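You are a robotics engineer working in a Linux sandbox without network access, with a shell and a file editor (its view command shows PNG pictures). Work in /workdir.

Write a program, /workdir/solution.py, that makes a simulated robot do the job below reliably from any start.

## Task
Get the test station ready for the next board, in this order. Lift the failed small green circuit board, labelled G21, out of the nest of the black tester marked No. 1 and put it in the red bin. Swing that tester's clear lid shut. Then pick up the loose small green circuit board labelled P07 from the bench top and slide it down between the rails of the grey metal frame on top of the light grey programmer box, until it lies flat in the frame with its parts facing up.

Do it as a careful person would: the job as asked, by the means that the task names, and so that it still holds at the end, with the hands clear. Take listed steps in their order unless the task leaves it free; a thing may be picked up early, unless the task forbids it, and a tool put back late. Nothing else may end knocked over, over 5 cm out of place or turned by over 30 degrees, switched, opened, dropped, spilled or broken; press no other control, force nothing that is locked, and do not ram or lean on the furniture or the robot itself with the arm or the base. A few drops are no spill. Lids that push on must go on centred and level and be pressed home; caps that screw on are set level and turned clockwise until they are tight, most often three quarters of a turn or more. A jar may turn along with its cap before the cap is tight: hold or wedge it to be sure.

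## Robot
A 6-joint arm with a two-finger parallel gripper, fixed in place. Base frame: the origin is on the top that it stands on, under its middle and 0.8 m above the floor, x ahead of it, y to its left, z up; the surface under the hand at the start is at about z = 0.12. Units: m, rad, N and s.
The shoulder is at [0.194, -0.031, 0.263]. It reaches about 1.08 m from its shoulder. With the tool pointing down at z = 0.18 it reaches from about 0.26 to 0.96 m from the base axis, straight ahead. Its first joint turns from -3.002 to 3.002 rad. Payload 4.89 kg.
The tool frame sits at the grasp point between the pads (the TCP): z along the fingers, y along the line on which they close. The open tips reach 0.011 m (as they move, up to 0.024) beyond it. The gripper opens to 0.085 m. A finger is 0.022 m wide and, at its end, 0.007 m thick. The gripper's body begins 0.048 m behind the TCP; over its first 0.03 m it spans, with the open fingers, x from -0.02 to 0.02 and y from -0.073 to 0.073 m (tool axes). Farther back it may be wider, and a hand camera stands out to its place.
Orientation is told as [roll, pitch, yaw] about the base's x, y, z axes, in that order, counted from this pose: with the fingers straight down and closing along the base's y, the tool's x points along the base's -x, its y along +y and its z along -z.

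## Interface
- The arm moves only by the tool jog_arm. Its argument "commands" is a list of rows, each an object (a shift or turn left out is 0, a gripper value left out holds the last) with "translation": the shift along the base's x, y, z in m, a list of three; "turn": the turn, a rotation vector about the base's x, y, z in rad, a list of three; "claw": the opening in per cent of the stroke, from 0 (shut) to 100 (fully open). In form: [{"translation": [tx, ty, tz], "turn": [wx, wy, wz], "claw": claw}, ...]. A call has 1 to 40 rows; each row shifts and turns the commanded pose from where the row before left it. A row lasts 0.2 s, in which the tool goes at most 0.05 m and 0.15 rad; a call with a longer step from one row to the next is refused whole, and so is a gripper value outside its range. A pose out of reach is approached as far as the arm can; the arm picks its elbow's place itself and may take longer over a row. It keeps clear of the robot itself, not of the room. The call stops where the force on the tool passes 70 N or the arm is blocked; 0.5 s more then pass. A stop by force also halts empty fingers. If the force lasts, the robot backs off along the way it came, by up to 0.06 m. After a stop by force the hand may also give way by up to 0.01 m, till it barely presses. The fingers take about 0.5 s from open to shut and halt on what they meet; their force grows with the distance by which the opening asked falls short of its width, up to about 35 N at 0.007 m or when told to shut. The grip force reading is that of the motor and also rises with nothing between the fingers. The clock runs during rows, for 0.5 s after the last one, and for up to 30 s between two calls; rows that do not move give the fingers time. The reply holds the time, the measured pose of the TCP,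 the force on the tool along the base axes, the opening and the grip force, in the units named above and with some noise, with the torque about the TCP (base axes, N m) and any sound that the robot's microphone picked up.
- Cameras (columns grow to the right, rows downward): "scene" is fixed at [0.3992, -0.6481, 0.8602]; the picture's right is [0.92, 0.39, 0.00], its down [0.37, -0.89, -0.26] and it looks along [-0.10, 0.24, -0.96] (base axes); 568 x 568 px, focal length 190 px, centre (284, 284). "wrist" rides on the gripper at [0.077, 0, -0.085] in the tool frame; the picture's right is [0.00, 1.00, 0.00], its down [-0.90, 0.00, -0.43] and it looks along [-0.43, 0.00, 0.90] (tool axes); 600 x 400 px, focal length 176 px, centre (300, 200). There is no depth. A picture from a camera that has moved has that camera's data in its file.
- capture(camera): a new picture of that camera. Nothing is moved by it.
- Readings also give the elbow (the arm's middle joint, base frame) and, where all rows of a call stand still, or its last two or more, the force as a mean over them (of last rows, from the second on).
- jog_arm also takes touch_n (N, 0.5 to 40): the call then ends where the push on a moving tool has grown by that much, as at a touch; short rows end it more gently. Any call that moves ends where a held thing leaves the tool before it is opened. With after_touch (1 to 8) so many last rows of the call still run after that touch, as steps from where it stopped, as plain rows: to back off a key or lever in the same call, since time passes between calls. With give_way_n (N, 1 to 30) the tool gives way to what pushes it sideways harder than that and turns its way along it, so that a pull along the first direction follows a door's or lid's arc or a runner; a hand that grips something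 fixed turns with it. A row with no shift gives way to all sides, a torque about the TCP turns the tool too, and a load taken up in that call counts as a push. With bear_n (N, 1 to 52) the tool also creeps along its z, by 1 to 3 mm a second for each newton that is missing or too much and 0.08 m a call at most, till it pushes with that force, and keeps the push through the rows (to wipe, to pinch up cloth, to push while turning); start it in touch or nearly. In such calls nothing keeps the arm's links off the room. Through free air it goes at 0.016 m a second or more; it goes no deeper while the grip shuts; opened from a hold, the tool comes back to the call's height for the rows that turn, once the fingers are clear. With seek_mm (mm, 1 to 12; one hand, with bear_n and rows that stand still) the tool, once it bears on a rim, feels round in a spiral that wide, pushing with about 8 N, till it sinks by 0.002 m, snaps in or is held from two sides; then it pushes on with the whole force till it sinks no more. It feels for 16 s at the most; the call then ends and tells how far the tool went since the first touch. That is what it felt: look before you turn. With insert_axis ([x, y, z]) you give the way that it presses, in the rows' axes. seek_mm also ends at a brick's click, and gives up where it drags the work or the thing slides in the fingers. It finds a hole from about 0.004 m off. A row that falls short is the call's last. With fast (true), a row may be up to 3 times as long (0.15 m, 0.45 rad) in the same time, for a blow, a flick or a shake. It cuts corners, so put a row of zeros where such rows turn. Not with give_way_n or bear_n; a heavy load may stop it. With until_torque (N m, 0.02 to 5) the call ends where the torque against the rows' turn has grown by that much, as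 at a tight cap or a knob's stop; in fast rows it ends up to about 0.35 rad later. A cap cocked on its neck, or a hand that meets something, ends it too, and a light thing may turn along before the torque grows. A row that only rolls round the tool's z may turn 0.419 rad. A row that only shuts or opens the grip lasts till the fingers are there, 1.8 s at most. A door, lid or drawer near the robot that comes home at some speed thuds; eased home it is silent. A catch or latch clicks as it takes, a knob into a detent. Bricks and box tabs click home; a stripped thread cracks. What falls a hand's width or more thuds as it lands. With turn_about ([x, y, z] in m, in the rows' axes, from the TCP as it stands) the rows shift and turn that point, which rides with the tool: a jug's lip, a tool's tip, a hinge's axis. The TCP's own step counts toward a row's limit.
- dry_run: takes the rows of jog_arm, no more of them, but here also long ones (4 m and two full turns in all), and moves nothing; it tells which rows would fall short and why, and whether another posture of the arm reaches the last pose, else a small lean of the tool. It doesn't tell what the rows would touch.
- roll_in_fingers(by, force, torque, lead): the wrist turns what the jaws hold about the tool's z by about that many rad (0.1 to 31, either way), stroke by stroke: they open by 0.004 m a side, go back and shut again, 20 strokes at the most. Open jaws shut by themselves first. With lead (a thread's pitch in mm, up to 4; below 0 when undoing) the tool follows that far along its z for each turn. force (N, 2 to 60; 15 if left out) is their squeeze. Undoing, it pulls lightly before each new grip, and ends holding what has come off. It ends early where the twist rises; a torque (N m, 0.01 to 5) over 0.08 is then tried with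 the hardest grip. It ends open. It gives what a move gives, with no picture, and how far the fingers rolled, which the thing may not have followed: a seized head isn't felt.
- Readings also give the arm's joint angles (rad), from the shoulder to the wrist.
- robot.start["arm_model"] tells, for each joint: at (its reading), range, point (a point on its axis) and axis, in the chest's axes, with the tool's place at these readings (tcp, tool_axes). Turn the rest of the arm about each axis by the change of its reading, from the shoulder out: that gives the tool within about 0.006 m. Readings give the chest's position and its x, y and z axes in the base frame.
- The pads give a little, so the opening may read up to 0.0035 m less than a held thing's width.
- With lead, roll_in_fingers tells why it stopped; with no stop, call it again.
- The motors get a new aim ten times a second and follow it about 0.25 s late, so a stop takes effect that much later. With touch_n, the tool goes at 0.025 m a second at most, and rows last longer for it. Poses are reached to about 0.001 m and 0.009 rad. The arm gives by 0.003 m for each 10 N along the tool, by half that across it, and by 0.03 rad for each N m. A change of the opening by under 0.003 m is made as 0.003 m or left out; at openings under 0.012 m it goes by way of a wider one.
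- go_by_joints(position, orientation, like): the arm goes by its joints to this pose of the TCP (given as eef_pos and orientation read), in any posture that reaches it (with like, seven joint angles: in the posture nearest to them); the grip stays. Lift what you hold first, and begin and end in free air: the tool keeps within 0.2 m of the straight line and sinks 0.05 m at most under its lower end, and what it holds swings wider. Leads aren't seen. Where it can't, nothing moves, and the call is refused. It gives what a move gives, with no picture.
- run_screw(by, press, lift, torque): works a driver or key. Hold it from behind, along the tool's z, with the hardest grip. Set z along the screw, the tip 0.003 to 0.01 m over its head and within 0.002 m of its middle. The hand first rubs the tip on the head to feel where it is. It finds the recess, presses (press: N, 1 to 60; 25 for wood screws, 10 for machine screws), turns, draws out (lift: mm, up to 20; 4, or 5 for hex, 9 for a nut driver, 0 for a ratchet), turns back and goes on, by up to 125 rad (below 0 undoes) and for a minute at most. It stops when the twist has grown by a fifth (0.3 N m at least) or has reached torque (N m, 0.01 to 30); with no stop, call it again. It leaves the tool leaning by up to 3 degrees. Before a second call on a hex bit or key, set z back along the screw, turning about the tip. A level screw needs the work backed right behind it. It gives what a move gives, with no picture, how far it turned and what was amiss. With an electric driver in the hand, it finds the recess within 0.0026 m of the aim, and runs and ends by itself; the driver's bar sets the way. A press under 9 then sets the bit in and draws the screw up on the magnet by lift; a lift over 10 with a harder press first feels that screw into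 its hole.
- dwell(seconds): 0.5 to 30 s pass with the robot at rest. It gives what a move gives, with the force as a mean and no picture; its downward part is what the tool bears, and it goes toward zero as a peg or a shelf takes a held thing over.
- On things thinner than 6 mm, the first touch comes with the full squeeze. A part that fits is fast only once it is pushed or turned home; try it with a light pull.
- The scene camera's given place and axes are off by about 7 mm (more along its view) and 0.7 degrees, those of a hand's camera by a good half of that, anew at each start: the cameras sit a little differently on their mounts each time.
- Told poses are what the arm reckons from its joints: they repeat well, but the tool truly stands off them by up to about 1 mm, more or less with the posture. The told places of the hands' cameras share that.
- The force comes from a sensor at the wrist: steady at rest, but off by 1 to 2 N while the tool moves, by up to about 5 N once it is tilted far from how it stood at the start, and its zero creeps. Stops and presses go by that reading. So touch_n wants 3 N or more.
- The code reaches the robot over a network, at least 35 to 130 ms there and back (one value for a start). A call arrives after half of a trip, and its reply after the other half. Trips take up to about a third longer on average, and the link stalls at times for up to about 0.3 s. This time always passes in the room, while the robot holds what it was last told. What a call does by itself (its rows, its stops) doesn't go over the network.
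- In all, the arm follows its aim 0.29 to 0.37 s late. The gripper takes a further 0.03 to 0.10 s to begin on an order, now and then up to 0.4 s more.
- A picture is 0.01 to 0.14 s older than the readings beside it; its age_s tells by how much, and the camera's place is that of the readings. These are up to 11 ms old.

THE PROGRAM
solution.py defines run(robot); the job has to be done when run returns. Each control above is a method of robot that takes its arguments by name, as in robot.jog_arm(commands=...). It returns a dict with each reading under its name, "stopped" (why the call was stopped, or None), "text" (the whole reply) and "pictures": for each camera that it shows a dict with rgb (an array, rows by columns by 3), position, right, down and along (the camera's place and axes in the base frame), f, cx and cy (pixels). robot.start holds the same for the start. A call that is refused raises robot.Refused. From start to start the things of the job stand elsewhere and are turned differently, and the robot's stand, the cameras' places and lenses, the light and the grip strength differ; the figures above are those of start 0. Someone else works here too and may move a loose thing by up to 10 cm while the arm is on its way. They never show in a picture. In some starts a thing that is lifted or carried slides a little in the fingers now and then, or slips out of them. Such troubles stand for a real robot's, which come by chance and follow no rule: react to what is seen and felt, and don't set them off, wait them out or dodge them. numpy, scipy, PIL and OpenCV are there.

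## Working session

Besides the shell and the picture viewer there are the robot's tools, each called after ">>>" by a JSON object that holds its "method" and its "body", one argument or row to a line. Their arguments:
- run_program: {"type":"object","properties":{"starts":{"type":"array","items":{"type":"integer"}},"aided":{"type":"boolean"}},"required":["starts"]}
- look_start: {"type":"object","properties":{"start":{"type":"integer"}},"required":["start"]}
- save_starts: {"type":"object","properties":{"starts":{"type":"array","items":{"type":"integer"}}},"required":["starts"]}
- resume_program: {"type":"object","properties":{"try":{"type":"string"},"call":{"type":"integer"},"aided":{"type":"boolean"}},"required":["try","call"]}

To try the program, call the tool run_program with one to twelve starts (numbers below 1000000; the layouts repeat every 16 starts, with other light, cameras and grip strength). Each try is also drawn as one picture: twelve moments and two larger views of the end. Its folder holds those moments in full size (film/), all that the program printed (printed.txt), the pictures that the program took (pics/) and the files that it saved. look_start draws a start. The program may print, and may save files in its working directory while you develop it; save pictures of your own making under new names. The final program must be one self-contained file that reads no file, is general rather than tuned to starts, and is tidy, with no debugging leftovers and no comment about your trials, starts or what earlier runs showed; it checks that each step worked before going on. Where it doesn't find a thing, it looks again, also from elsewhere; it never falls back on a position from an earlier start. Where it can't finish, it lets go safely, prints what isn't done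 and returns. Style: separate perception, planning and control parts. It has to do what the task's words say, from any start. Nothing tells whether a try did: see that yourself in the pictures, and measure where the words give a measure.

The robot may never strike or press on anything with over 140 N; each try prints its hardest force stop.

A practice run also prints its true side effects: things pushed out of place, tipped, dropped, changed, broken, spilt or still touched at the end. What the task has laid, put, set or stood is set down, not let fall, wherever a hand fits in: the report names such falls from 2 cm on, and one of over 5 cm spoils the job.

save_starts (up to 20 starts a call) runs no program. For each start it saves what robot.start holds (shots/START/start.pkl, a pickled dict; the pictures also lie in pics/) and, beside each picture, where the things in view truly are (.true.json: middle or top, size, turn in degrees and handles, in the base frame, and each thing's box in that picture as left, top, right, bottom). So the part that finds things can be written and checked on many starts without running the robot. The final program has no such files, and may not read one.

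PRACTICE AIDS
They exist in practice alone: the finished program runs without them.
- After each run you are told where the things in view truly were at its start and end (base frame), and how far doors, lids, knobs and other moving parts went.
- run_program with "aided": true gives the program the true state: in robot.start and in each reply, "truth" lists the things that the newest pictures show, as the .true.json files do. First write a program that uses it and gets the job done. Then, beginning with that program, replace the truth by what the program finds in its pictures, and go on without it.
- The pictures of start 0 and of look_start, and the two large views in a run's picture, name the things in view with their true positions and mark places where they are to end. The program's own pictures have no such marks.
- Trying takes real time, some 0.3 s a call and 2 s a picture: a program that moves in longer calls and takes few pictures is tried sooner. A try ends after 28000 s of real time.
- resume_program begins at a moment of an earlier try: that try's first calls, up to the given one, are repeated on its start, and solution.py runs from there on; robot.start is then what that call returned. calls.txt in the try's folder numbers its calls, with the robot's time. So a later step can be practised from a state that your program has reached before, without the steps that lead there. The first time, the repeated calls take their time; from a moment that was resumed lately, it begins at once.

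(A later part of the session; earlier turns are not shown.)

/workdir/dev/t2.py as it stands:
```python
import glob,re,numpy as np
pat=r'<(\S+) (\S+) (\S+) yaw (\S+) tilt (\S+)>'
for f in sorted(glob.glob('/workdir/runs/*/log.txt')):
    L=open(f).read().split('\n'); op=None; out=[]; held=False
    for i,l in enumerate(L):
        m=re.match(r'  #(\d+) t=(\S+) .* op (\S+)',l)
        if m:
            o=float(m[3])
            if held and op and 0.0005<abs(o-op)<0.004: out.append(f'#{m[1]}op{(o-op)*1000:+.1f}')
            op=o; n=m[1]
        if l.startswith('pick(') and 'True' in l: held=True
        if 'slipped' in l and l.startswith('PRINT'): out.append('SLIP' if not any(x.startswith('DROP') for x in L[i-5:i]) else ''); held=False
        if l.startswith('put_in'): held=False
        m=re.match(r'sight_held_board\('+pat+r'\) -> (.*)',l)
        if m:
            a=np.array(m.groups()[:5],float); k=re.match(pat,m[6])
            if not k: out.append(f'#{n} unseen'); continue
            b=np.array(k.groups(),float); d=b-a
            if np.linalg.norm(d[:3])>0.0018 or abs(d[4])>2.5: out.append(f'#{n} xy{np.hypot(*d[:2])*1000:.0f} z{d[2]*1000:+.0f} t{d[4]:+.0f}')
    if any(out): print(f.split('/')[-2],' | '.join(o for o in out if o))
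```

```bash
cd /workdir && cat runs/040_start72/printed.txt; grep -n "" runs/040_start72/log.txt | sed -n '25,420p' | cut -c1-210 | grep -v "sight_board.*None" | grep -v " pic $" | head -330
```

```text
G21: the board slipped out of the fingers
P07: the board slipped out of the fingers
P07: the board slipped out of the fingers
P07: the board slipped out of the fingers
P07: the board slipped out of the fingers
P07: the board slipped out of the fingers
The job is done.
25:find_tester() -> None
27:sight_board(F<0.1140 -0.7278 0.1420 yaw 179.9 tilt 0.0>) -> F<0.1140 -0.7277 0.1420 yaw 179.6 tilt 0.0>
28:read_label(<0.1140 -0.7277 0.1420 yaw 179.6 tilt 0.0>, [G21, P07]) -> G21
29:find_board(G21) -> F<0.1140 -0.7277 0.1420 yaw 179.6 tilt 0.0>
30:  #29 t=43.4 n=1 [0.1133, -0.7476, 0.3304] [0, 0, -90] F[-0.4, 0.5, 0.6] op 0.0672 
31:  #30 t=44.5 n=2 [0.1184, -0.7117, 0.3294] [0, 0, -90] F[0.1, 0.0, 0.0] op 0.0672 
32:  #31 t=46.5 n=6 [0.1186, -0.7121, 0.2155] [0, 0, -91] F[-0.2, 0.7, 0.6] op 0.0672 
34:sight_board(F<0.1140 -0.7277 0.1420 yaw 179.6 tilt 0.0>) -> F<0.1139 -0.7276 0.1420 yaw 179.6 tilt 0.0>
35:read_label(<0.1139 -0.7276 0.1420 yaw 179.6 tilt 0.0>, [G21, P07]) -> None
36:  #33 t=48.0 n=2 [0.1191, -0.7118, 0.1767] [-1, 0, -91] F[-0.5, 0.7, 1.3] op 0.0672 
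38:sight_board(F<0.1139 -0.7276 0.1420 yaw 179.6 tilt 0.0>) -> F<0.1140 -0.7280 0.1420 yaw 179.6 tilt 0.0>
39:read_label(<0.1140 -0.7280 0.1420 yaw 179.6 tilt 0.0>, [G21, P07]) -> G21
40:  #35 t=49.6 n=1 [0.1138, -0.7117, 0.1753] [0, 0, -90] F[0.3, 0.9, 0.1] op 0.0672 
41:  #36 t=52.1 n=9 [0.1139, -0.7115, 0.1507] [0, 0, -91] F[-0.1, 0.2, 0.5] op 0.0672 
42:feel(<0.1141 -0.7120 0.1502 yaw -90.4 tilt 180.0>) -> 0.0007
43:  #37 t=53.0 n=1 [0.1182, -0.7121, 0.1542] [0, 0, -91] F[-0.4, 0.8, 0.4] op 0.0672 
44:  #38 t=54.2 n=1 [0.1182, -0.7122, 0.1541] [0, 0, -91] F[-0.2, 0.4, 1.8] op 0.0559 
45:  #39 t=55.9 n=5 [0.1181, -0.7122, 0.1788] [0, 0, -91] F[0.0, 0.4, -0.2] op 0.0559 
47:sight_held_board(<0.1184 -0.7281 0.1667 yaw 179.6 tilt 0.1>) -> <0.1177 -0.7286 0.1664 yaw 178.2 tilt 2.3>
48:pick(G21) -> True
49:  #42 t=58.2 n=5 [0.1244, -0.6174, 0.1752] [0, 0, -91] F[-0.3, -0.1, 0.3] op 0.0559 
50:  #44 t=61.5 n=12 [0.191, -0.3869, 0.2546] [0, 0, -91] F[-0.1, 0.5, -0.1] op 0.0559 
51:  #46 t=67.6 n=25 [0.274, 0.109, 0.1899] [0, 16, 0] F[0.3, -0.5, -0.1] op 0.0559 
53:sight_held_board(<0.2864 0.1088 0.1735 yaw -91.1 tilt 17.4>) -> <0.2856 0.1088 0.1726 yaw -90.7 tilt 19.5>
54:find_bin(207, <0.3017 0.0846 0.0000 yaw 179.8 tilt 0.0>) -> <0.2958 0.0859 0.0000 yaw -178.7 tilt 0.0>
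55:  #48 t=70.9 n=26 [0.2747, 0.1086, 0.136] [0, 16, 0] F[0.3, -0.1, 0.1] op 0.0491 stopped in row 10: the held thing left the tool; the commanded pose is now the measured one
56:feel RAISED the board slipped out of the fingers
57:put_in_bin RAISED the board slipped out of the fingers
58:PRINT G21: the board slipped out of the fingers
59:  #49 t=71.8 n=1 [0.2744, 0.1087, 0.1399] [0, 16, 0] F[-0.4, 0.2, 0.2] op 0.0491 
60:  #50 t=73.0 n=1 [0.2744, 0.1087, 0.1398] [0, 16, 0] F[-0.4, 0.3, 0.4] op 0.0613 
61:  #51 t=74.3 n=3 [0.2744, 0.1088, 0.1898] [0, 16, 0] F[-0.1, -0.4, -0.1] op 0.0613 
63:sight_board(F<0.2862 0.1084 0.0040 yaw -90.8 tilt 0.0>) -> F<0.2786 0.1056 0.0040 yaw -94.0 tilt 0.0>
64:read_label(<0.2786 0.1056 0.0040 yaw -94.0 tilt 0.0>, [G21, P07]) -> G21
65:find_board(G21) -> F<0.2786 0.1056 0.0040 yaw -94.0 tilt 0.0>
66:  #53 t=75.8 n=1 [0.2745, 0.1087, 0.1896] [0, 16, 0] F[-0.3, -0.5, 0.1] op 0.0243 
67:  #55 t=83.6 n=34 [0.4141, -0.6974, 0.3053] [-32, -17, -80] F[-0.6, -1.1, 0.2] op 0.0243 
68:  #56 t=87.5 n=14 [0.377, -0.7234, 0.2392] [-31, -17, -80] F[0.0, -1.3, 0.5] op 0.0243 
69:feel(<0.3767 -0.7243 0.2398 yaw -90.1 tilt 144.5>, 0.0060) -> 0.0011
70:  #57 t=88.7 n=1 [0.3759, -0.7236, 0.2401] [-32, -18, -80] F[-2.3, 0.0, 2.0] op 0.0076 
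71:take_handle(2.2340) -> True
72:  #58 t=95.7 n=31 [0.0708, -0.7234, 0.2243] [0, -20, -90] F[-1.7, 2.7, -4.2] op 0.0076 
73:  #59 t=96.6 n=1 [0.0707, -0.7235, 0.2236] [0, -20, -90] F[-1.7, 1.2, -4.1] op 0.0076 
74:  #60 t=97.6 n=1 [0.0703, -0.7235, 0.2226] [0, -20, -90] F[-0.8, 4.8, -1.3] op 0.0076 
75:  #61 t=98.5 n=1 [0.0698, -0.7234, 0.2216] [0, -20, -90] F[1.8, 1.9, -0.6] op 0.0076 
76:  #62 t=99.5 n=1 [0.0684, -0.7233, 0.2185] [0, -20, -90] F[0.6, 1.6, 0.4] op 0.0076 heard: click
77:  #63 t=100.4 n=1 [0.0684, -0.7233, 0.2184] [0, -20, -90] F[0.0, 1.0, 0.5] op 0.0076 
78:swing_and_latch(2.2340) -> True
79:  #64 t=101.6 n=1 [0.0684, -0.7234, 0.2184] [0, -20, -90] F[-0.2, -0.1, 1.1] op 0.0259 
80:  #65 t=103.3 n=5 [0.0683, -0.6958, 0.2937] [0, -20, -90] F[0.0, -0.4, -0.8] op 0.0259 
81:  #67 t=108.0 n=18 [0.4403, -0.2205, 0.3201] [0, 0, 0] F[0.5, 0.5, 0.3] op 0.0259 
83:sight_board(F<0.3673 -0.1863 0.0000 yaw 45.0 tilt 0.0>) -> F<0.3664 -0.1858 -0.0000 yaw 45.9 tilt 0.0>
84:read_label(<0.3664 -0.1858 -0.0000 yaw 45.9 tilt 0.0>, [G21, P07]) -> P07
85:find_board(P07) -> F<0.3664 -0.1858 -0.0000 yaw 45.9 tilt 0.0>
86:seated(F<0.3664 -0.1858 -0.0000 yaw 45.9 tilt 0.0>) -> False
87:  #69 dry n=21 would fall short: row 17, 18, 19, 20, 21 (row 17: joint 6 at its end (1 is at the shoulder); short by 0.003 m 
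88:  #70 dry n=21 would fall short: row 17, 18, 19, 20, 21 (row 17: joint 6 at its end (1 is at the shoulder); short by 0.003 m 
89:  #71 dry n=32 would fall short: row 31 (row 31: joint 6 at its end (1 is at the shoulder); short by 0.009 m and 0.017 rad; a
90:  #72 dry n=32 would fall short: row 31 (row 31: joint 6 at its end (1 is at the shoulder); short by 0.009 m and 0.017 rad; a
91:  #73 dry n=21 would fall short: row 17, 18, 19, 20, 21 (row 17: joint 6 at its end (1 is at the shoulder); short by 0.003 m 
92:  #74 dry n=21 would fall short: row 17, 18, 19, 20, 21 (row 17: joint 6 at its end (1 is at the shoulder); short by 0.003 m 
93:  #76 t=111.8 n=1 [0.4405, -0.2207, 0.3201] [0, 0, 0] F[0.3, 0.7, 0.1] op 0.0675 
94:  #77 t=118.3 n=29 [0.3726, -0.1927, 0.3205] [0, 0, 136] F[0.0, 0.8, -0.4] op 0.0675 
96:find_bin(218, <0.2958 0.0859 0.0000 yaw -178.7 tilt 0.0>) -> <0.2958 0.0859 0.0000 yaw -178.7 tilt 0.0>
97:  #79 t=121.8 n=13 [0.3741, -0.1928, 0.0791] [0, 0, 136] F[-0.5, 0.7, 0.9] op 0.0675 
99:sight_board(F<0.3664 -0.1858 -0.0000 yaw 45.9 tilt 0.0>) -> F<0.3663 -0.1849 -0.0000 yaw 45.9 tilt 0.0>
100:read_label(<0.3663 -0.1849 -0.0000 yaw 45.9 tilt 0.0>, [G21, P07]) -> P07
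101:  #81 t=123.4 n=2 [0.3733, -0.1921, 0.0399] [0, 0, 136] F[0.3, 0.9, 0.7] op 0.0675 
103:sight_board(F<0.3663 -0.1849 -0.0000 yaw 45.9 tilt 0.0>) -> F<0.3663 -0.1853 -0.0000 yaw 46.0 tilt 0.0>
104:read_label(<0.3663 -0.1853 -0.0000 yaw 46.0 tilt 0.0>, [G21, P07]) -> P07
105:  #83 t=125.1 n=1 [0.3734, -0.1921, 0.0402] [0, 0, 136] F[0.4, 0.9, 1.1] op 0.0675 
106:  #84 t=127.8 n=9 [0.3738, -0.1914, 0.0171] [0, 0, 136] F[-0.4, 1.1, 1.5] op 0.0675 stopped in row 9: the force on the tool changed by as much as was asked; the commanded pose now lies on the row's line, as
107:feel(<0.3735 -0.1922 0.0142 yaw 136.0 tilt 180.0>) -> 0.0030
108:  #85 t=128.7 n=1 [0.3736, -0.1917, 0.0201] [0, 0, 136] F[-0.5, 0.2, 0.1] op 0.0675 
109:  #86 t=130.5 n=1 [0.3736, -0.1918, 0.0203] [0, 0, 136] F[-0.3, 0.1, -0.2] op 0.0559 
110:  #87 t=132.2 n=5 [0.3738, -0.1916, 0.0455] [0, 0, 136] F[-0.5, 0.4, -0.3] op 0.0551 
112:sight_held_board(<0.3665 -0.1851 0.0252 yaw 46.0 tilt 0.0>) -> None
113:pick(P07) -> True
114:  #89 dry n=19 would fall short: row 2, 3, 4, 5, 6, 7, 8, 9, 10, 11, 12, 13, 14, 15, 16, 17, 18, 19 (row 2: joint 6 at its en
115:  #90 dry n=19 would fall short: row 2, 3, 4, 5, 6, 7, 8, 9, 10, 11, 12, 13, 14, 15, 16, 17, 18, 19 (row 2: joint 6 at its en
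116:  #92 t=133.7 n=30 [0.3738, -0.1916, 0.0453] [0, 0, 136] F[-0.4, 0.2, -0.5] op 0.0491 stopped in row 1: the held thing left the tool; the commanded pose is now the measured one
117:put_in_frame RAISED the board slipped out of the fingers
118:PRINT P07: the board slipped out of the fingers
119:  #93 t=134.7 n=1 [0.3734, -0.1916, 0.0495] [0, 0, 136] F[-0.1, 0.5, -0.4] op 0.0491 
120:  #94 t=135.8 n=1 [0.3734, -0.1917, 0.0494] [0, 0, 136] F[-0.3, 0.4, -0.4] op 0.0613 
121:  #95 t=137.2 n=3 [0.3736, -0.1915, 0.0993] [0, 0, 136] F[-0.6, 0.1, 0.1] op 0.0613 
123:sight_board(F<0.3665 -0.1851 0.0000 yaw 46.0 tilt 0.0>) -> F<0.3674 -0.1843 -0.0000 yaw 43.8 tilt 0.0>
124:read_label(<0.3674 -0.1843 -0.0000 yaw 43.8 tilt 0.0>, [G21, P07]) -> P07
125:find_board(P07) -> F<0.3674 -0.1843 -0.0000 yaw 43.8 tilt 0.0>
126:seated(F<0.3674 -0.1843 -0.0000 yaw 43.8 tilt 0.0>) -> False
127:  #97 dry n=5 would fall short: row 4 (row 4: joint 6 at its end (1 is at the shoulder); short by 0.029 m and 0.052 rad; ano
128:  #98 dry n=5 would fall short: row 4 (row 4: joint 6 at its end (1 is at the shoulder); short by 0.029 m and 0.052 rad; ano
129:  #99 dry n=34 would fall short: row 31, 32, 33, 34 (row 31: joint 6 at its end (1 is at the shoulder); short by 0.001 m and 
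130:  #100 dry n=34 would fall short: row 31, 32, 33, 34 (row 31: joint 6 at its end (1 is at the shoulder); short by 0.001 m and 
131:  #101 dry n=5 would fall short: row 4 (row 4: joint 6 at its end (1 is at the shoulder); short by 0.03 m and 0.052 rad; anot
132:  #102 dry n=5 would fall short: row 4 (row 4: joint 6 at its end (1 is at the shoulder); short by 0.03 m and 0.052 rad; anot
133:  #103 dry n=34 would fall short: row 31, 32, 33, 34 (row 31: joint 6 at its end (1 is at the shoulder); short by 0.001 m and 
134:  #104 dry n=34 would fall short: row 31, 32, 33, 34 (row 31: joint 6 at its end (1 is at the shoulder); short by 0.001 m and 
135:  #105 dry n=5 would fall short: row 4 (row 4: joint 6 at its end (1 is at the shoulder); short by 0.029 m and 0.052 rad; ano
136:  #106 dry n=5 would fall short: row 4 (row 4: joint 6 at its end (1 is at the shoulder); short by 0.029 m and 0.052 rad; ano
137:  #107 dry n=34 would fall short: row 31, 32, 33, 34 (row 31: joint 6 at its end (1 is at the shoulder); short by 0.001 m and 
138:  #108 dry n=34 would fall short: row 31, 32, 33, 34 (row 31: joint 6 at its end (1 is at the shoulder); short by 0.001 m and 
139:  #109 dry n=5 would fall short: row 4 (row 4: joint 6 at its end (1 is at the shoulder); short by 0.03 m and 0.052 rad; anot
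140:  #110 dry n=5 would fall short: row 4 (row 4: joint 6 at its end (1 is at the shoulder); short by 0.03 m and 0.052 rad; anot
141:  #111 dry n=34 would fall short: row 31, 32, 33, 34 (row 31: joint 6 at its end (1 is at the shoulder); short by 0.001 m and 
142:  #112 dry n=34 would fall short: row 31, 32, 33, 34 (row 31: joint 6 at its end (1 is at the shoulder); short by 0.001 m and 
143:  #113 dry n=5 would fall short: row 4 (row 4: joint 6 at its end (1 is at the shoulder); short by 0.02 m and 0.035 rad; anot
144:  #114 dry n=5 would fall short: row 4 (row 4: joint 6 at its end (1 is at the shoulder); short by 0.02 m and 0.035 rad; anot
145:  #115 dry n=34 would fall short: row 31, 32, 33, 34 (row 31: joint 6 at its end (1 is at the shoulder); short by 0.001 m and 
146:  #116 dry n=34 would fall short: row 31, 32, 33, 34 (row 31: joint 6 at its end (1 is at the shoulder); short by 0.001 m and 
147:  #117 dry n=5 would fall short: row 4 (row 4: joint 6 at its end (1 is at the shoulder); short by 0.03 m and 0.052 rad; anot
148:  #118 dry n=5 would fall short: row 4 (row 4: joint 6 at its end (1 is at the shoulder); short by 0.03 m and 0.052 rad; anot
149:  #119 dry n=34 would fall short: row 31, 32, 33, 34 (row 31: joint 6 at its end (1 is at the shoulder); short by 0.001 m and 
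150:  #120 dry n=34 would fall short: row 31, 32, 33, 34 (row 31: joint 6 at its end (1 is at the shoulder); short by 0.001 m and 
151:  #121 dry n=5 would fall short: row 4 (row 4: joint 6 at its end (1 is at the shoulder); short by 0.028 m and 0.052 rad; ano
152:  #122 dry n=5 would fall short: row 4 (row 4: joint 6 at its end (1 is at the shoulder); short by 0.028 m and 0.052 rad; ano
153:  #123 dry n=34 would fall short: row 31, 32, 33, 34 (row 31: joint 6 at its end (1 is at the shoulder); short by 0.001 m and 
154:  #124 dry n=34 would fall short: row 31, 32, 33, 34 (row 31: joint 6 at its end (1 is at the shoulder); short by 0.001 m and 
155:  #126 t=143.1 n=1 [0.3737, -0.1916, 0.0991] [0, 0, 136] F[-0.4, 0.3, -0.1] op 0.0672 
156:  #127 t=148.9 n=25 [0.3781, -0.1962, 0.0805] [0, 0, -46] F[0.2, 0.5, -0.1] op 0.0672 
158:find_bin(218, <0.2958 0.0859 0.0000 yaw -178.7 tilt 0.0>) -> <0.2958 0.0859 0.0000 yaw -178.7 tilt 0.0>
159:  #129 t=150.0 n=1 [0.3782, -0.1961, 0.0794] [0, 0, -46] F[-0.6, 0.8, -0.8] op 0.0672 
161:sight_board(F<0.3674 -0.1843 -0.0000 yaw 43.8 tilt 0.0>) -> F<0.3671 -0.1845 -0.0000 yaw 43.8 tilt 0.0>
162:read_label(<0.3671 -0.1845 -0.0000 yaw 43.8 tilt 0.0>, [G21, P07]) -> P07
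163:  #131 t=151.6 n=2 [0.3789, -0.1958, 0.0402] [0, 0, -46] F[-0.3, 1.1, 0.3] op 0.0672 
165:sight_board(F<0.3671 -0.1845 -0.0000 yaw 43.8 tilt 0.0>) -> F<0.3668 -0.1843 -0.0000 yaw 43.9 tilt 0.0>
166:read_label(<0.3668 -0.1843 -0.0000 yaw 43.9 tilt 0.0>, [G21, P07]) -> P07
167:  #133 t=153.1 n=1 [0.3774, -0.1959, 0.0395] [0, 0, -46] F[-0.4, 0.5, 0.6] op 0.0672 
168:  #134 t=155.8 n=9 [0.3785, -0.1956, 0.0172] [0, 0, -46] F[-0.4, 0.5, 1.5] op 0.0672 stopped in row 9: the force on the tool changed by as much as was asked; the commanded pose now lies on the row's line, a
169:feel(<0.3779 -0.1958 0.0142 yaw -46.1 tilt 180.0>) -> 0.0030
170:  #135 t=156.7 n=1 [0.3785, -0.1953, 0.0201] [0, 0, -46] F[-0.3, 0.3, -0.1] op 0.0672 
171:  #136 t=158.5 n=1 [0.3786, -0.1953, 0.0202] [0, 0, -46] F[-0.1, 0.0, -0.2] op 0.0559 
172:  #137 t=160.0 n=5 [0.3783, -0.1956, 0.045] [0, 0, -46] F[-0.2, 0.5, 0.0] op 0.0491 stopped in row 5: the held thing left the tool; the commanded pose is now the measured one
173:pick RAISED the board slipped out of the fingers
174:PRINT P07: the board slipped out of the fingers
175:  #138 t=161.0 n=1 [0.3781, -0.1955, 0.0492] [0, 0, -46] F[0.0, 0.1, -0.7] op 0.0491 
176:  #139 t=162.1 n=1 [0.3781, -0.1955, 0.0492] [0, 0, -46] F[0.2, 0.1, -0.7] op 0.0613 
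177:  #140 t=163.5 n=3 [0.3779, -0.195, 0.0987] [0, 0, -46] F[-0.6, 0.7, -0.5] op 0.0613 
179:sight_board(F<0.3665 -0.1846 0.0000 yaw 43.9 tilt 0.0>) -> F<0.3679 -0.1843 -0.0000 yaw 44.1 tilt 0.0>
180:read_label(<0.3679 -0.1843 -0.0000 yaw 44.1 tilt 0.0>, [G21, P07]) -> P07
181:find_board(P07) -> F<0.3679 -0.1843 -0.0000 yaw 44.1 tilt 0.0>
182:seated(F<0.3679 -0.1843 -0.0000 yaw 44.1 tilt 0.0>) -> False
183:  #142 dry n=27 would fall short: row 26 (row 26: joint 6 at its end (1 is at the shoulder); short by 0.029 m and 0.052 rad; a
184:  #143 dry n=27 would fall short: row 26 (row 26: joint 6 at its end (1 is at the shoulder); short by 0.029 m and 0.052 rad; a
185:  #144 dry n=27 would fall short: row 23, 24, 25, 26, 27 (row 23: joint 6 at its end (1 is at the shoulder); short by 0.001 m 
186:  #145 dry n=27 would fall short: row 23, 24, 25, 26, 27 (row 23: joint 6 at its end (1 is at the shoulder); short by 0.001 m 
187:  #146 dry n=27 would fall short: row 26 (row 26: joint 6 at its end (1 is at the shoulder); short by 0.028 m and 0.052 rad; a
188:  #147 dry n=27 would fall short: row 26 (row 26: joint 6 at its end (1 is at the shoulder); short by 0.028 m and 0.052 rad; a
189:  #148 dry n=27 would fall short: row 23, 24, 25, 26, 27 (row 23: joint 6 at its end (1 is at the shoulder); short by 0.001 m 
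190:  #149 dry n=27 would fall short: row 23, 24, 25, 26, 27 (row 23: joint 6 at its end (1 is at the shoulder); short by 0.001 m 
191:  #150 dry n=27 would fall short: row 26 (row 26: joint 6 at its end (1 is at the shoulder); short by 0.02 m and 0.035 rad; an
192:  #151 dry n=27 would fall short: row 26 (row 26: joint 6 at its end (1 is at the shoulder); short by 0.02 m and 0.035 rad; an
193:  #152 dry n=27 would fall short: row 23, 24, 25, 26, 27 (row 23: joint 6 at its end (1 is at the shoulder); short by 0.001 m 
194:  #153 dry n=27 would fall short: row 23, 24, 25, 26, 27 (row 23: joint 6 at its end (1 is at the shoulder); short by 0.001 m 
195:  #154 dry n=28 would fall short: row 27 (row 27: joint 6 at its end (1 is at the shoulder); short by 0.02 m and 0.035 rad; an
196:  #155 dry n=28 would fall short: row 27 (row 27: joint 6 at its end (1 is at the shoulder); short by 0.02 m and 0.035 rad; an
197:  #156 dry n=28 would fall short: row 24, 25, 26, 27, 28 (row 24: joint 6 at its end (1 is at the shoulder); short by 0.001 m 
198:  #157 dry n=28 would fall short: row 24, 25, 26, 27, 28 (row 24: joint 6 at its end (1 is at the shoulder); short by 0.001 m 
199:  #158 dry n=28 would fall short: row 27 (row 27: joint 6 at its end (1 is at the shoulder); short by 0.03 m and 0.052 rad; an
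200:  #159 dry n=28 would fall short: row 27 (row 27: joint 6 at its end (1 is at the shoulder); short by 0.03 m and 0.052 rad; an
201:  #160 dry n=28 would fall short: row 24, 25, 26, 27, 28 (row 24: joint 6 at its end (1 is at the shoulder); short by 0.001 m 
202:  #161 dry n=28 would fall short: row 24, 25, 26, 27, 28 (row 24: joint 6 at its end (1 is at the shoulder); short by 0.001 m 
203:  #162 dry n=27 would fall short: row 26 (row 26: joint 6 at its end (1 is at the shoulder); short by 0.02 m and 0.035 rad; an
204:  #163 dry n=27 would fall short: row 26 (row 26: joint 6 at its end (1 is at the shoulder); short by 0.02 m and 0.035 rad; an
205:  #164 dry n=27 would fall short: row 23, 24, 25, 26, 27 (row 23: joint 6 at its end (1 is at the shoulder); short by 0.001 m 
206:  #165 dry n=27 would fall short: row 23, 24, 25, 26, 27 (row 23: joint 6 at its end (1 is at the shoulder); short by 0.001 m 
207:  #166 dry n=27 would fall short: row 26 (row 26: joint 6 at its end (1 is at the shoulder); short by 0.028 m and 0.052 rad; a
208:  #167 dry n=27 would fall short: row 26 (row 26: joint 6 at its end (1 is at the shoulder); short by 0.028 m and 0.052 rad; a
209:  #168 dry n=27 would fall short: row 23, 24, 25, 26, 27 (row 23: joint 6 at its end (1 is at the shoulder); short by 0.001 m 
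210:  #169 dry n=27 would fall short: row 23, 24, 25, 26, 27 (row 23: joint 6 at its end (1 is at the shoulder); short by 0.001 m 
211:  #171 t=169.8 n=1 [0.378, -0.195, 0.0995] [0, 0, -46] F[-0.5, 0.7, -0.3] op 0.0672 
212:  #172 t=171.1 n=3 [0.3789, -0.1958, 0.0795] [0, 0, -46] F[0.2, 0.7, 0.3] op 0.0672 
214:find_bin(218, <0.2958 0.0859 0.0000 yaw -178.7 tilt 0.0>) -> <0.2958 0.0859 0.0000 yaw -178.7 tilt 0.0>
215:  #174 t=172.3 n=1 [0.3797, -0.1965, 0.0796] [0, 0, -46] F[-0.5, 1.0, 0.3] op 0.0672 
217:sight_board(F<0.3679 -0.1843 -0.0000 yaw 44.1 tilt 0.0>) -> F<0.3681 -0.1841 -0.0000 yaw 44.1 tilt 0.0>
218:read_label(<0.3681 -0.1841 -0.0000 yaw 44.1 tilt 0.0>, [G21, P07]) -> P07
219:  #176 t=173.8 n=2 [0.3789, -0.1945, 0.0403] [0, 0, -46] F[-0.7, 0.3, 0.2] op 0.0672 
221:sight_board(F<0.3681 -0.1841 -0.0000 yaw 44.1 tilt 0.0>) -> F<0.3679 -0.1841 -0.0000 yaw 44.2 tilt 0.0>
222:read_label(<0.3679 -0.1841 -0.0000 yaw 44.2 tilt 0.0>, [G21, P07]) -> P07
223:  #178 t=175.3 n=1 [0.3793, -0.1964, 0.0392] [0, 0, -46] F[0.1, 0.8, -0.2] op 0.0672 
224:  #179 t=178.0 n=9 [0.3799, -0.1958, 0.0175] [0, 0, -46] F[-0.2, 0.6, 1.5] op 0.0672 stopped in row 9: the force on the tool changed by as much as was asked; the commanded pose now lies on the row's line, a
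225:feel(<0.3791 -0.1956 0.0142 yaw -45.8 tilt 180.0>) -> 0.0034
226:  #180 t=179.0 n=1 [0.3793, -0.1954, 0.0202] [0, 0, -46] F[0.0, 0.4, 0.8] op 0.0672 
227:  #181 t=180.8 n=1 [0.3793, -0.1954, 0.0204] [0, 0, -46] F[-0.5, 0.5, 0.7] op 0.0564 
228:  #182 t=182.5 n=5 [0.3794, -0.1954, 0.0452] [0, 0, -46] F[0.0, 0.1, -0.5] op 0.0559 
230:sight_held_board(<0.3680 -0.1841 0.0248 yaw 44.2 tilt 0.1>) -> <0.3682 -0.1839 0.0243 yaw 44.2 tilt 0.3>
231:pick(P07) -> True
232:  #185 t=187.7 n=19 [0.3792, -0.1955, 0.0448] [0, 0, 180] F[-0.2, 0.6, -1.0] op 0.0559 
233:  #187 t=190.3 n=16 [0.3369, -0.2659, 0.2605] [0, 1, 180] F[-0.5, 0.9, -0.1] op 0.0489 stopped in row 9: the held thing left the tool; the commanded pose is now the measured oneheard: thud
234:put_in_frame RAISED the board slipped out of the fingers
235:PRINT P07: the board slipped out of the fingers
236:  #188 t=191.3 n=1 [0.3372, -0.266, 0.2643] [0, 0, 180] F[-0.1, 0.8, -0.7] op 0.0489 
237:  #189 t=192.4 n=1 [0.3372, -0.2659, 0.2642] [0, 0, 180] F[0.1, 0.7, -0.5] op 0.0608 
238:  #190 t=193.8 n=3 [0.3369, -0.2656, 0.3146] [0, 0, 180] F[-0.5, 0.6, -0.6] op 0.0608 
241:sight_board(F<0.2744 -0.1137 0.0000 yaw -108.0 tilt 0.0>) -> F<0.2749 -0.1132 -0.0000 yaw -112.3 tilt 0.0>
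242:read_label(<0.2749 -0.1132 -0.0000 yaw -112.3 tilt 0.0>, [G21, P07]) -> P07
243:find_board(P07) -> F<0.2749 -0.1132 -0.0000 yaw -112.3 tilt 0.0>
244:seated(F<0.2749 -0.1132 -0.0000 yaw -112.3 tilt 0.0>) -> False
245:  #193 t=196.2 n=1 [0.3369, -0.2656, 0.3143] [0, 0, 180] F[-0.4, 0.5, -0.2] op 0.0667 
246:  #194 t=201.6 n=23 [0.2804, -0.1157, 0.3155] [0, 12, -22] F[-0.1, 0.0, 0.5] op 0.0667 
248:find_bin(218, <0.2958 0.0859 0.0000 yaw -178.7 tilt 0.0>) -> <0.2958 0.0859 0.0000 yaw -178.7 tilt 0.0>
249:  #196 t=204.9 n=12 [0.28, -0.1162, 0.0803] [0, 12, -22] F[-0.4, 0.4, 0.1] op 0.0667 
251:sight_board(F<0.2749 -0.1132 -0.0000 yaw -112.3 tilt 0.0>) -> F<0.2746 -0.1146 -0.0000 yaw -112.4 tilt 0.0>
252:read_label(<0.2746 -0.1146 -0.0000 yaw -112.4 tilt 0.0>, [G21, P07]) -> P07
253:  #198 t=206.5 n=2 [0.2806, -0.1167, 0.0421] [0, 12, -22] F[0.2, -0.3, 0.7] op 0.0667 
255:sight_board(F<0.2746 -0.1146 -0.0000 yaw -112.4 tilt 0.0>) -> F<0.2747 -0.1143 -0.0000 yaw -112.4 tilt 0.0>
256:read_label(<0.2747 -0.1143 -0.0000 yaw -112.4 tilt 0.0>, [G21, P07]) -> P07
257:  #200 t=208.0 n=1 [0.2806, -0.1167, 0.0423] [0, 12, -22] F[0.2, -0.3, 0.6] op 0.0667 
258:  #201 t=210.7 n=9 [0.2809, -0.117, 0.0193] [0, 12, -23] F[-0.3, 0.1, 1.6] op 0.0667 stopped in row 9: the force on the tool changed by as much as was asked; the commanded pose now lies on the row's line, a
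259:feel(<0.2804 -0.1166 0.0161 yaw -22.4 tilt 168.0>) -> 0.0033
260:  #202 t=211.7 n=1 [0.2811, -0.1171, 0.0222] [0, 12, -23] F[0.5, 0.2, -0.1] op 0.0667 
261:  #203 t=213.4 n=1 [0.2809, -0.1168, 0.0225] [-1, 12, -23] F[0.2, 0.8, 1.1] op 0.0559 
262:  #204 t=215.2 n=5 [0.281, -0.1166, 0.047] [-1, 12, -23] F[-0.9, 0.8, 0.3] op 0.0559 
264:sight_held_board(<0.2748 -0.1141 0.0245 yaw -112.4 tilt 0.1>) -> <0.2749 -0.1147 0.0247 yaw -112.6 tilt 0.2>
265:pick(P07) -> True
266:  #207 t=217.9 n=7 [0.2807, -0.1168, 0.1275] [0, 12, 0] F[0.1, 0.5, 0.0] op 0.0559 
267:  #209 t=219.5 n=15 [0.2801, -0.1172, 0.2571] [0, 12, 0] F[-0.1, 0.4, -0.2] op 0.0489 stopped in row 5: the held thing left the tool; the commanded pose is now the measured one
268:put_in_frame RAISED the board slipped out of the fingers
269:PRINT P07: the board slipped out of the fingers
270:  #210 t=220.5 n=1 [0.2798, -0.1174, 0.261] [0, 12, 0] F[0.0, 0.3, -0.2] op 0.0489 
271:  #211 t=221.6 n=1 [0.2798, -0.1174, 0.261] [0, 12, 0] F[0.0, 0.2, -0.3] op 0.0608 
272:  #212 t=223.0 n=3 [0.2801, -0.1171, 0.3107] [0, 12, 0] F[0.2, 0.4, -0.2] op 0.0608 
275:sight_board(F<0.2905 -0.1186 0.0000 yaw -126.0 tilt 0.0>) -> F<0.2895 -0.1177 -0.0000 yaw -123.9 tilt 0.0>
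276:read_label(<0.2895 -0.1177 -0.0000 yaw -123.9 tilt 0.0>, [G21, P07]) -> P07
277:find_board(P07) -> F<0.2895 -0.1177 -0.0000 yaw -123.9 tilt 0.0>
278:seated(F<0.2895 -0.1177 -0.0000 yaw -123.9 tilt 0.0>) -> False
279:  #215 t=225.8 n=1 [0.2801, -0.1171, 0.3108] [0, 12, 0] F[0.1, 0.3, 0.1] op 0.0667 
280:  #216 t=227.7 n=6 [0.2843, -0.1142, 0.3109] [0, 12, -34] F[-0.5, 0.7, 0.8] op 0.0667 
282:find_bin(218, <0.2958 0.0859 0.0000 yaw -178.7 tilt 0.0>) -> <0.2958 0.0859 0.0000 yaw -178.7 tilt 0.0>
283:  #218 t=231.1 n=12 [0.2844, -0.1148, 0.082] [0, 12, -34] F[-0.3, 0.3, 0.9] op 0.0667 
285:sight_board(F<0.2895 -0.1177 -0.0000 yaw -123.9 tilt 0.0>) -> F<0.2891 -0.1163 -0.0000 yaw -124.1 tilt 0.0>
286:read_label(<0.2891 -0.1163 -0.0000 yaw -124.1 tilt 0.0>, [G21, P07]) -> P07
287:  #220 t=232.8 n=3 [0.2836, -0.1128, 0.0412] [0, 12, -34] F[-0.7, 0.9, 1.3] op 0.0667 
289:sight_board(F<0.2891 -0.1163 -0.0000 yaw -124.1 tilt 0.0>) -> F<0.2888 -0.1161 -0.0000 yaw -124.1 tilt 0.0>
290:read_label(<0.2888 -0.1161 -0.0000 yaw -124.1 tilt 0.0>, [G21, P07]) -> P07
291:  #222 t=234.3 n=1 [0.2846, -0.1135, 0.0425] [0, 12, -34] F[-0.6, 0.5, 0.8] op 0.0667 
292:  #223 t=237.0 n=9 [0.2836, -0.1121, 0.0192] [0, 12, -34] F[0.1, 1.1, 0.5] op 0.0667 stopped in row 9: the force on the tool changed by as much as was asked; the commanded pose now lies on the row's line, a
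293:feel(<0.2840 -0.1129 0.0161 yaw -34.1 tilt 168.0>) -> 0.0032
294:  #224 t=238.0 n=1 [0.2836, -0.1121, 0.0221] [0, 12, -34] F[0.2, 0.8, -0.1] op 0.0667 
295:  #225 t=239.8 n=1 [0.2835, -0.112, 0.0222] [0, 12, -34] F[-0.2, 0.3, 0.6] op 0.0559 
296:  #226 t=241.8 n=5 [0.2838, -0.112, 0.0468] [0, 12, -34] F[-1.0, 0.3, 0.3] op 0.0489 stopped in row 5: the held thing left the tool; the commanded pose is now the measured one
297:pick RAISED the board slipped out of the fingers
298:PRINT P07: the board slipped out of the fingers
299:  #227 t=242.7 n=1 [0.2837, -0.1119, 0.0507] [0, 12, -34] F[-0.3, 0.1, 0.2] op 0.0489 
300:  #228 t=243.8 n=1 [0.2836, -0.1119, 0.0506] [0, 12, -34] F[-0.3, 0.1, 0.2] op 0.0608 
301:  #229 t=245.2 n=3 [0.2836, -0.1119, 0.1011] [0, 12, -34] F[0.3, 0.6, -0.1] op 0.0608 
303:sight_board(F<0.2891 -0.1161 0.0000 yaw -124.1 tilt 0.0>) -> F<0.2883 -0.1141 0.0000 yaw -123.1 tilt 0.0>
304:read_label(<0.2883 -0.1141 0.0000 yaw -123.1 tilt 0.0>, [G21, P07]) -> P07
305:find_board(P07) -> F<0.2883 -0.1141 0.0000 yaw -123.1 tilt 0.0>
306:seated(F<0.2883 -0.1141 0.0000 yaw -123.1 tilt 0.0>) -> False
307:  #232 t=246.9 n=1 [0.2836, -0.112, 0.1008] [0, 12, -34] F[0.3, 0.7, 0.0] op 0.0667 
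308:  #233 t=248.3 n=3 [0.2834, -0.1101, 0.0813] [0, 12, -33] F[0.2, 0.7, 0.5] op 0.0667 
310:find_bin(218, <0.2958 0.0859 0.0000 yaw -178.7 tilt 0.0>) -> <0.2958 0.0859 0.0000 yaw -178.7 tilt 0.0>
311:  #235 t=249.5 n=1 [0.2836, -0.1116, 0.0827] [0, 12, -33] F[0.0, 1.1, 0.4] op 0.0667 
313:sight_board(F<0.2883 -0.1141 0.0000 yaw -123.1 tilt 0.0>) -> F<0.2882 -0.1141 -0.0000 yaw -123.1 tilt 0.0>
314:read_label(<0.2882 -0.1141 -0.0000 yaw -123.1 tilt 0.0>, [G21, P07]) -> P07
315:  #237 t=251.2 n=3 [0.283, -0.1117, 0.0419] [0, 12, -33] F[-0.3, 0.8, 1.3] op 0.0667 
317:sight_board(F<0.2882 -0.1141 -0.0000 yaw -123.1 tilt 0.0>) -> F<0.2885 -0.1144 -0.0000 yaw -123.1 tilt 0.0>
318:read_label(<0.2885 -0.1144 -0.0000 yaw -123.1 tilt 0.0>, [G21, P07]) -> P07
319:  #239 t=252.7 n=1 [0.2835, -0.1106, 0.042] [0, 12, -33] F[-0.2, 0.4, 0.0] op 0.0667 
320:  #240 t=255.3 n=9 [0.2836, -0.1112, 0.0191] [0, 12, -33] F[-0.4, 0.5, 0.2] op 0.0667 stopped in row 9: the force on the tool changed by as much as was asked; the commanded pose now lies on the row's line, 
321:feel(<0.2836 -0.1112 0.0161 yaw -33.1 tilt 168.0>) -> 0.0030
322:  #241 t=256.3 n=1 [0.2834, -0.1113, 0.0222] [0, 12, -33] F[0.0, 1.0, 0.2] op 0.0667 
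323:  #242 t=258.4 n=1 [0.2834, -0.1113, 0.0222] [0, 12, -33] F[0.4, 1.6, 4.6] op 0.0559 
324:  #243 t=260.2 n=5 [0.2837, -0.1113, 0.0469] [0, 12, -33] F[-0.7, 0.7, -0.4] op 0.0559 
326:sight_held_board(<0.2888 -0.1145 0.0247 yaw -123.0 tilt 0.1>) -> <0.2881 -0.1144 0.0246 yaw -123.1 tilt 0.1>
327:pick(P07) -> True
328:  #246 t=263.4 n=9 [0.284, -0.1111, 0.1323] [0, 12, 0] F[-0.1, 0.6, -0.1] op 0.0559 
329:  #248 t=267.5 n=16 [0.1906, -0.3875, 0.2595] [0, 12, 1] F[-0.2, 0.9, 0.7] op 0.0559 
330:  #250 t=269.4 n=5 [0.2464, -0.4621, 0.2589] [0, 12, 0] F[-0.4, 0.4, 0.0] op 0.0559 
332:sight_held_board(<0.2518 -0.4623 0.2366 yaw -90.3 tilt 0.0>) -> <0.2517 -0.4623 0.2367 yaw -90.4 tilt 0.1>
333:  #252 t=271.4 n=4 [0.2453, -0.462, 0.24] [0, 12, 0] F[0.2, 0.8, 0.1] op 0.0559 
334:  #253 t=272.9 n=3 [0.2452, -0.4618, 0.2341] [0, 12, 0] F[-0.4, 0.3, 1.0] op 0.0559 stopped in row 3: the force on the tool changed by as much as was asked; the commanded pose now lies on the row's line, as
335:feel(<0.2456 -0.4620 0.2318 yaw 0.2 tilt 168.2>) -> 0.0024
337:sight_held_board(<0.2507 -0.4621 0.2120 yaw -89.9 tilt 0.4>) -> <0.2506 -0.4621 0.2120 yaw -89.9 tilt 0.4>
338:  #255 t=274.9 n=1 [0.2452, -0.4617, 0.234] [0, 12, 0] F[0.0, 0.8, 0.7] op 0.0629 
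339:  #256 t=276.3 n=3 [0.2455, -0.4619, 0.2839] [0, 12, 0] F[0.0, 0.7, 0.0] op 0.0629 
340:put_in_frame() -> None
342:sight_board(F<0.2509 -0.4622 0.2040 yaw -90.1 tilt 0.0>) -> F<0.2508 -0.4615 0.2040 yaw -89.2 tilt 0.0>
343:read_label(<0.2508 -0.4615 0.2040 yaw -89.2 tilt 0.0>, [G21, P07]) -> P07
344:find_board(P07) -> F<0.2508 -0.4615 0.2040 yaw -89.2 tilt 0.0>
345:seated(F<0.2508 -0.4615 0.2040 yaw -89.2 tilt 0.0>) -> True
346:PRINT The job is done.
347:  #258 t=278.0 n=3 [0.2453, -0.4611, 0.3799] [0, 12, 0] F[-0.7, -0.2, -0.3] op 0.0629 
```

View /workdir/runs/040_start72/film.png

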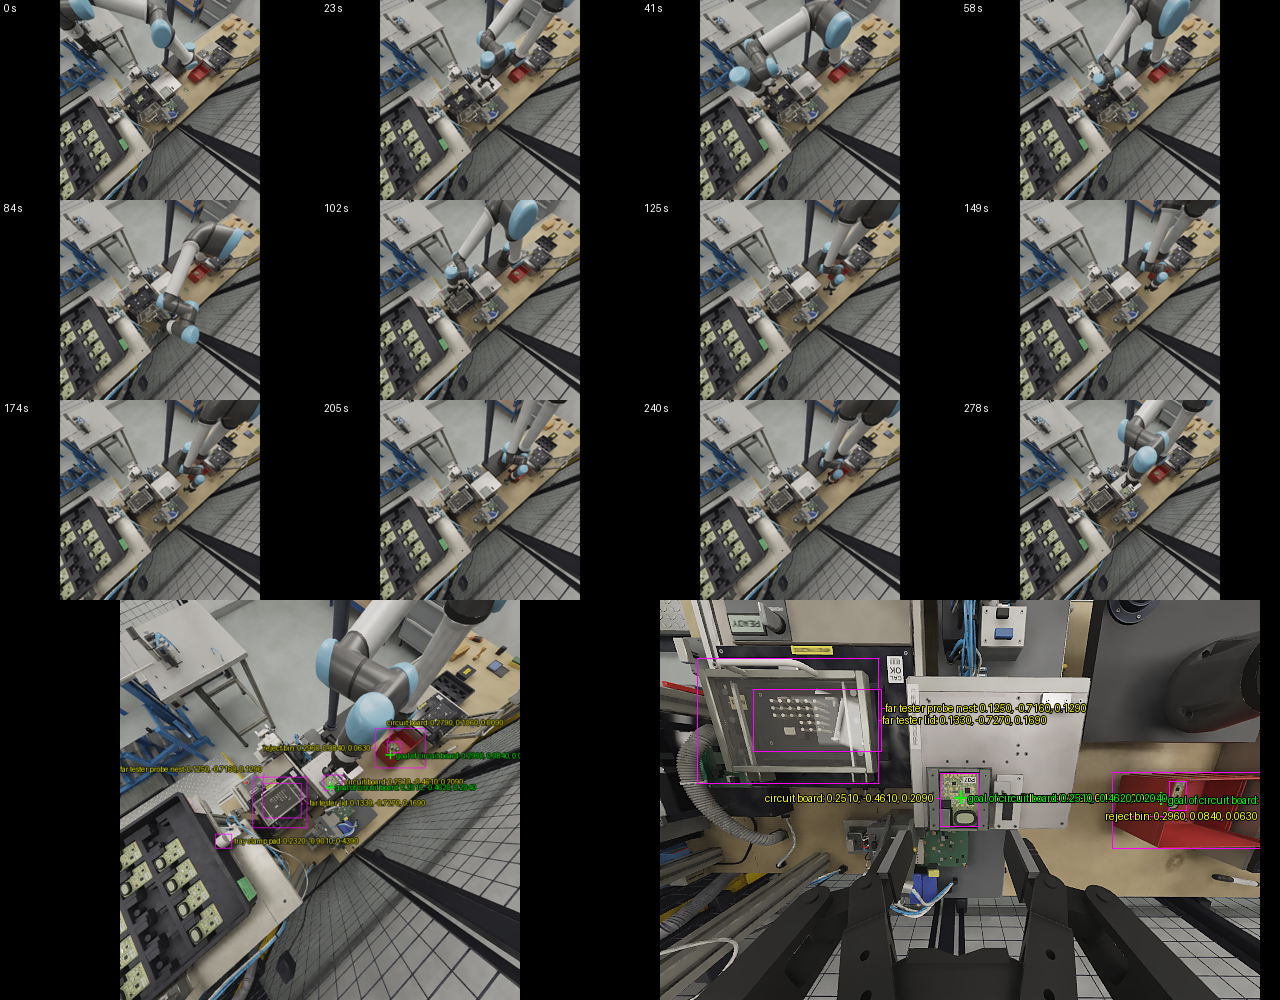

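```bash
cd /workdir && cat dev/grip.py; ls runs | tr '\n' ' '; echo; python dev/t2.py | cut -c1-400 | tail -50
```

```text
class _Stop(BaseException): pass
_V = [(-12, -16, 0), (0, -16, 1), (12, -5, 5), (-12, -3, 0), (-12, -3, 4.5)]
_cur = dict(v=None, home=None)
_pg = plan_grasps
def plan_grasps(scene, board, best_lean=0.0):
    if _cur['v'] and board.pose.near(_cur['home'], 0.006, 5 * DEG):
        lean, along, extra = _cur['v']; lean *= DEG
        tips = Pose((0, along * MM, FINGER_HALF_WIDTH * abs(np.sin(lean)) - extra * MM)) @ tool_pose((0, 0, 0), np.pi / 2, lean)
        return iter([tips @ Pose((0, 0, -tip_reach(BOARD_WIDTH)))])
    return _pg(scene, board, best_lean)
def print(*a): _LOG.append('PRINT ' + ' '.join(map(str, a)))
def _run(robot):
    j = Job(robot); a = j.arm; j.survey(); name = FAILED
    home = _cur['home'] = j.find_board(name).pose
    out = {v: [] for v in _V}
    def put_home():
        if not j.boards[name].face_up: raise _Stop()
        tool = home @ a.held.inverse()
        if not j.travel(tool.raised(0.02)): raise _Stop()
        j.set_down(name, tool.raised(-0.001)); a.guide([a.pose, a.pose.raised(0.05)])
    try:
        for c in range(30):
            v = _cur['v'] = _V[c % len(_V)]; seg = 0; _LOG.append(f'CYCLE {c} {v}')
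            if robot.n > 1100: break
            try:
                j.find_board(name); j.pick(name, False); h0 = a.held; p = a.pose
                depth = (a.pose @ h0).local(a.pose.apply([(s * FINGER_HALF_WIDTH, 0, tip_reach(BOARD_WIDTH)) for s in (1, -1)]))[:, 2].min()
                for seg in (1, 2, 3, 4):
                    a.move([p.shifted((0, 0.02, 0.02)), p.shifted((0, -0.02, 0.0)), p.shifted((0, 0.02, 0.0)), p], 0.015)
                j.note_held(name); s, r = h0.way_to(a.held)
                ch = np.linalg.norm(s) / MM, np.linalg.norm(r) / DEG
                out[v].append(f'{-depth / MM:.0f}' + (f'({ch[0]:.0f}mm,{ch[1]:.0f}d)' if ch[0] > 1 or ch[1] > 2 else '.')); seg = 5
                put_home()
            except Trouble as t:
                out[v].append(f'X{seg}' if isinstance(t, Slip) else str(t)[:12])
                if isinstance(t, Slip): j.boards[name] = j.scene.settled(j.boards[name].at(t.pose))
                j.back_off(); _cur['v'] = None
                j.deliver(name, put_home, lambda b: b.pose.near(home, 0.002, 2 * DEG))
    except (Trouble, _Stop) as t: _print('stop', t)
    for v in _V: _print(v, ' '.join(out[v]))
002_start1 003_start0 004_start0 005_start0 006_start3 007_start3 008_start3 009_start0 009_start1 009_start5 009_start6 010_start0 011_start0 012_start1 012_start2 012_start3 012_start4 012_start5 012_start6 013_start4 014_start4 015_start4 016_start4 017_start10 017_start4 017_start6 017_start7 017_start8 017_start9 018_start11 018_start12 018_start13 018_start14 018_start15 018_start16 019_start17 019_start18 019_start19 019_start20 020_start27 020_start30 020_start31 020_start32 020_start33 020_start34 021_start33 022_start35 022_start36 022_start37 022_start38 024_start36 025_start36 025_start43 025_start53 026_start36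 026_start43 026_start49 026_start51 026_start53 026_start55 027_start33 027_start35 027_start37 027_start38 028_start35 029_start60 029_start61 029_start62 029_start63 029_start64 029_start65 029_start66 029_start67 029_start68 029_start69 029_start70 029_start71 030_start62 031_start62 032_start62 033_start8 034_start4 035_start62 036_start61 037_start62 038_start8 039_start30 039_start37 039_start62 039_start67 040_start62 040_start72 040_start73 040_start74 
011_start0 #36 xy2 z+0 t+0 | #41 xy4 z+0 t+0 | #85 xy2 z+0 t+0
012_start3 #41 xy1 z-2 t+4 | #78 xy0 z-3 t+5
012_start4 SLIP
017_start4 SLIP | #68 xy0 z-1 t-3 | SLIP | #126 xy1 z-2 t+4
017_start8 #39 xy0 z-2 t+4 | SLIP | SLIP | SLIP | #149 xy1 z-2 t+5
019_start17 SLIP | SLIP | SLIP
019_start19 SLIP | SLIP | SLIP
019_start20 SLIP
020_start27 #45 xy1 z-2 t+5 | SLIP | #113 xy1 z-3 t+3
020_start30 #47 xy1 z-2 t+5 | #91 xy1 z-6 t+12
020_start33 SLIP
021_start33 SLIP
022_start35 SLIP | #277 xy0 z-2 t+3 | SLIP | SLIP | #379op-0.5
022_start37 SLIP | SLIP | #295 xy0 z-2 t+2
026_start36 SLIP | #90 xy0 z-4 t+6
026_start51 #87 xy1 z-3 t+6
026_start53 #49 xy1 z-2 t+5
027_start33 SLIP | SLIP
027_start37 SLIP | #306 unseen | SLIP | SLIP | SLIP
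029_start62 SLIP | SLIP | SLIP | #190 xy2 z-2 t+1 | #195op-0.6 | SLIP | SLIP | SLIP
029_start64 #45 xy1 z-2 t+3
029_start67 SLIP | SLIP | #129 xy0 z-1 t+3
029_start68 #45 xy1 z-2 t+3
029_start70 #45 xy1 z-1 t+3
029_start71 #45 xy1 z-2 t+5
039_start30 #68 xy0 z-3 t+4 | #157 xy0 z-6 t+4 | #219 xy0 z-2 t+4 | #243 xy0 z-2 t+4 | #301 xy2 z-0 t+0 | SLIP | #545 xy0 z-1 t+3 | #732 xy1 z-2 t+0
039_start37 SLIP | #122 xy0 z-1 t+4 | #165 xy0 z-2 t+0 | #170 xy0 z-3 t+4 | #437 xy0 z-3 t+2 | #510 xy0 z-2 t+4 | #623 xy0 z-1 t+4 | #759 xy0 z-2 t+4 | #826 xy0 z-2 t+0
039_start62 #102op+0.6 | #103op-0.6 | #161op+0.6 | #162op-0.6 | #339op-0.6 | #340op+0.6 | #342op-0.6 | #345op+0.6 | #383op+0.6 | #387op-0.6 | #392op+0.6 | #458op+0.6 | #512op+0.6 | #517op-0.6 | #524op+0.6 | #555 xy0 z-2 t+3 | #698 xy0 z-3 t+4 | #781op+0.6 | #786op-0.6 | #792op+0.6 | #799op-0.6 | #806op+0.6 | #829op+0.6 | #830op-0.6 | #832 xy1 z-3 t+0 | #843op+0.6 | #850op-0.6 | #854op+0.6 | SLIP |
039_start67 #84op+0.6 | #85op-0.6 | #98op+0.6 | #273 xy0 z-2 t+2 | #361op+0.6 | #362op-0.6 | #487op+0.6 | #629 xy2 z-2 t+0 | #649 xy0 z-2 t+5 | #654 xy0 z-2 t+3 | #800op+0.6 | #803op-0.6 | #811op+0.6
040_start62 SLIP | #106 xy0 z-4 t+6
040_start72 SLIP | #87 unseen | SLIP | SLIP | SLIP | SLIP | SLIP
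040_start73 #38 xy1 z+0 t+3
```

```bash
cd /workdir && for d in runs/03[7-9]*; do echo == $d; cut -c1-260 $d/printed.txt | head -40; done | head -170
```

```text
== runs/037_start62
[0.125, -0.6175, 0.1796] 0.0493
== runs/038_start8
[0.1999, -0.5503, 0.4705] 0.0488
== runs/039_start30
(-12, -16, 0) 2. X1 X2 2. 2. 2.
(0, -16, 1) 3(3mm,4d) 3(1mm,4d) X4 3. X1 X2
(12, -5, 5) X1 8(2mm,5d) 5. 7(1mm,3d) 7(1mm,2d) 8.
(-12, -3, 0) 2. X2 2. 3. X1 3.
(-12, -3, 4.5) 7(6mm,4d) 7. 5. X2 5. 5.
== runs/039_start37
(-12, -16, 0) 2. X2 X0 2. X5 2. 2.
(0, -16, 1) X1 2. 4. 3. 3(1mm,4d) 3(2mm,4d)
(12, -5, 5) 7(1mm,4d) 5. 5. 5(2mm,4d) 2. 4.
(-12, -3, 0) 2. 2. 2. X4 X3 2.
(-12, -3, 4.5) 5(3mm,4d) 5. 7(3mm,2d) 5. 5. 4.
== runs/039_start62
(-12, -16, 0) 3. X2 3. 2(2mm,3d) X0 X2
(0, -16, 1) X1 X3 3. X3 X2 4.
(12, -5, 5) the fingers  2. 1. X1 the fingers  the fingers 
(-12, -3, 0) X3 3. X4 X4 2. 3.
(-12, -3, 4.5) X3 X0 7. 4(3mm,4d) 2. 7(4mm,5d)
== runs/039_start67
(-12, -16, 0) 3. 2. 2. 2. 2. X0
(0, -16, 1) 4. 4. 4. X4 X1 3.
(12, -5, 5) 5. X3 4. 4. 3(2mm,3d) 7.
(-12, -3, 0) X3 2(2mm,2d) 2. X1 X4 3.
(-12, -3, 4.5) 4. 4. 4. 4. X2 4.
```

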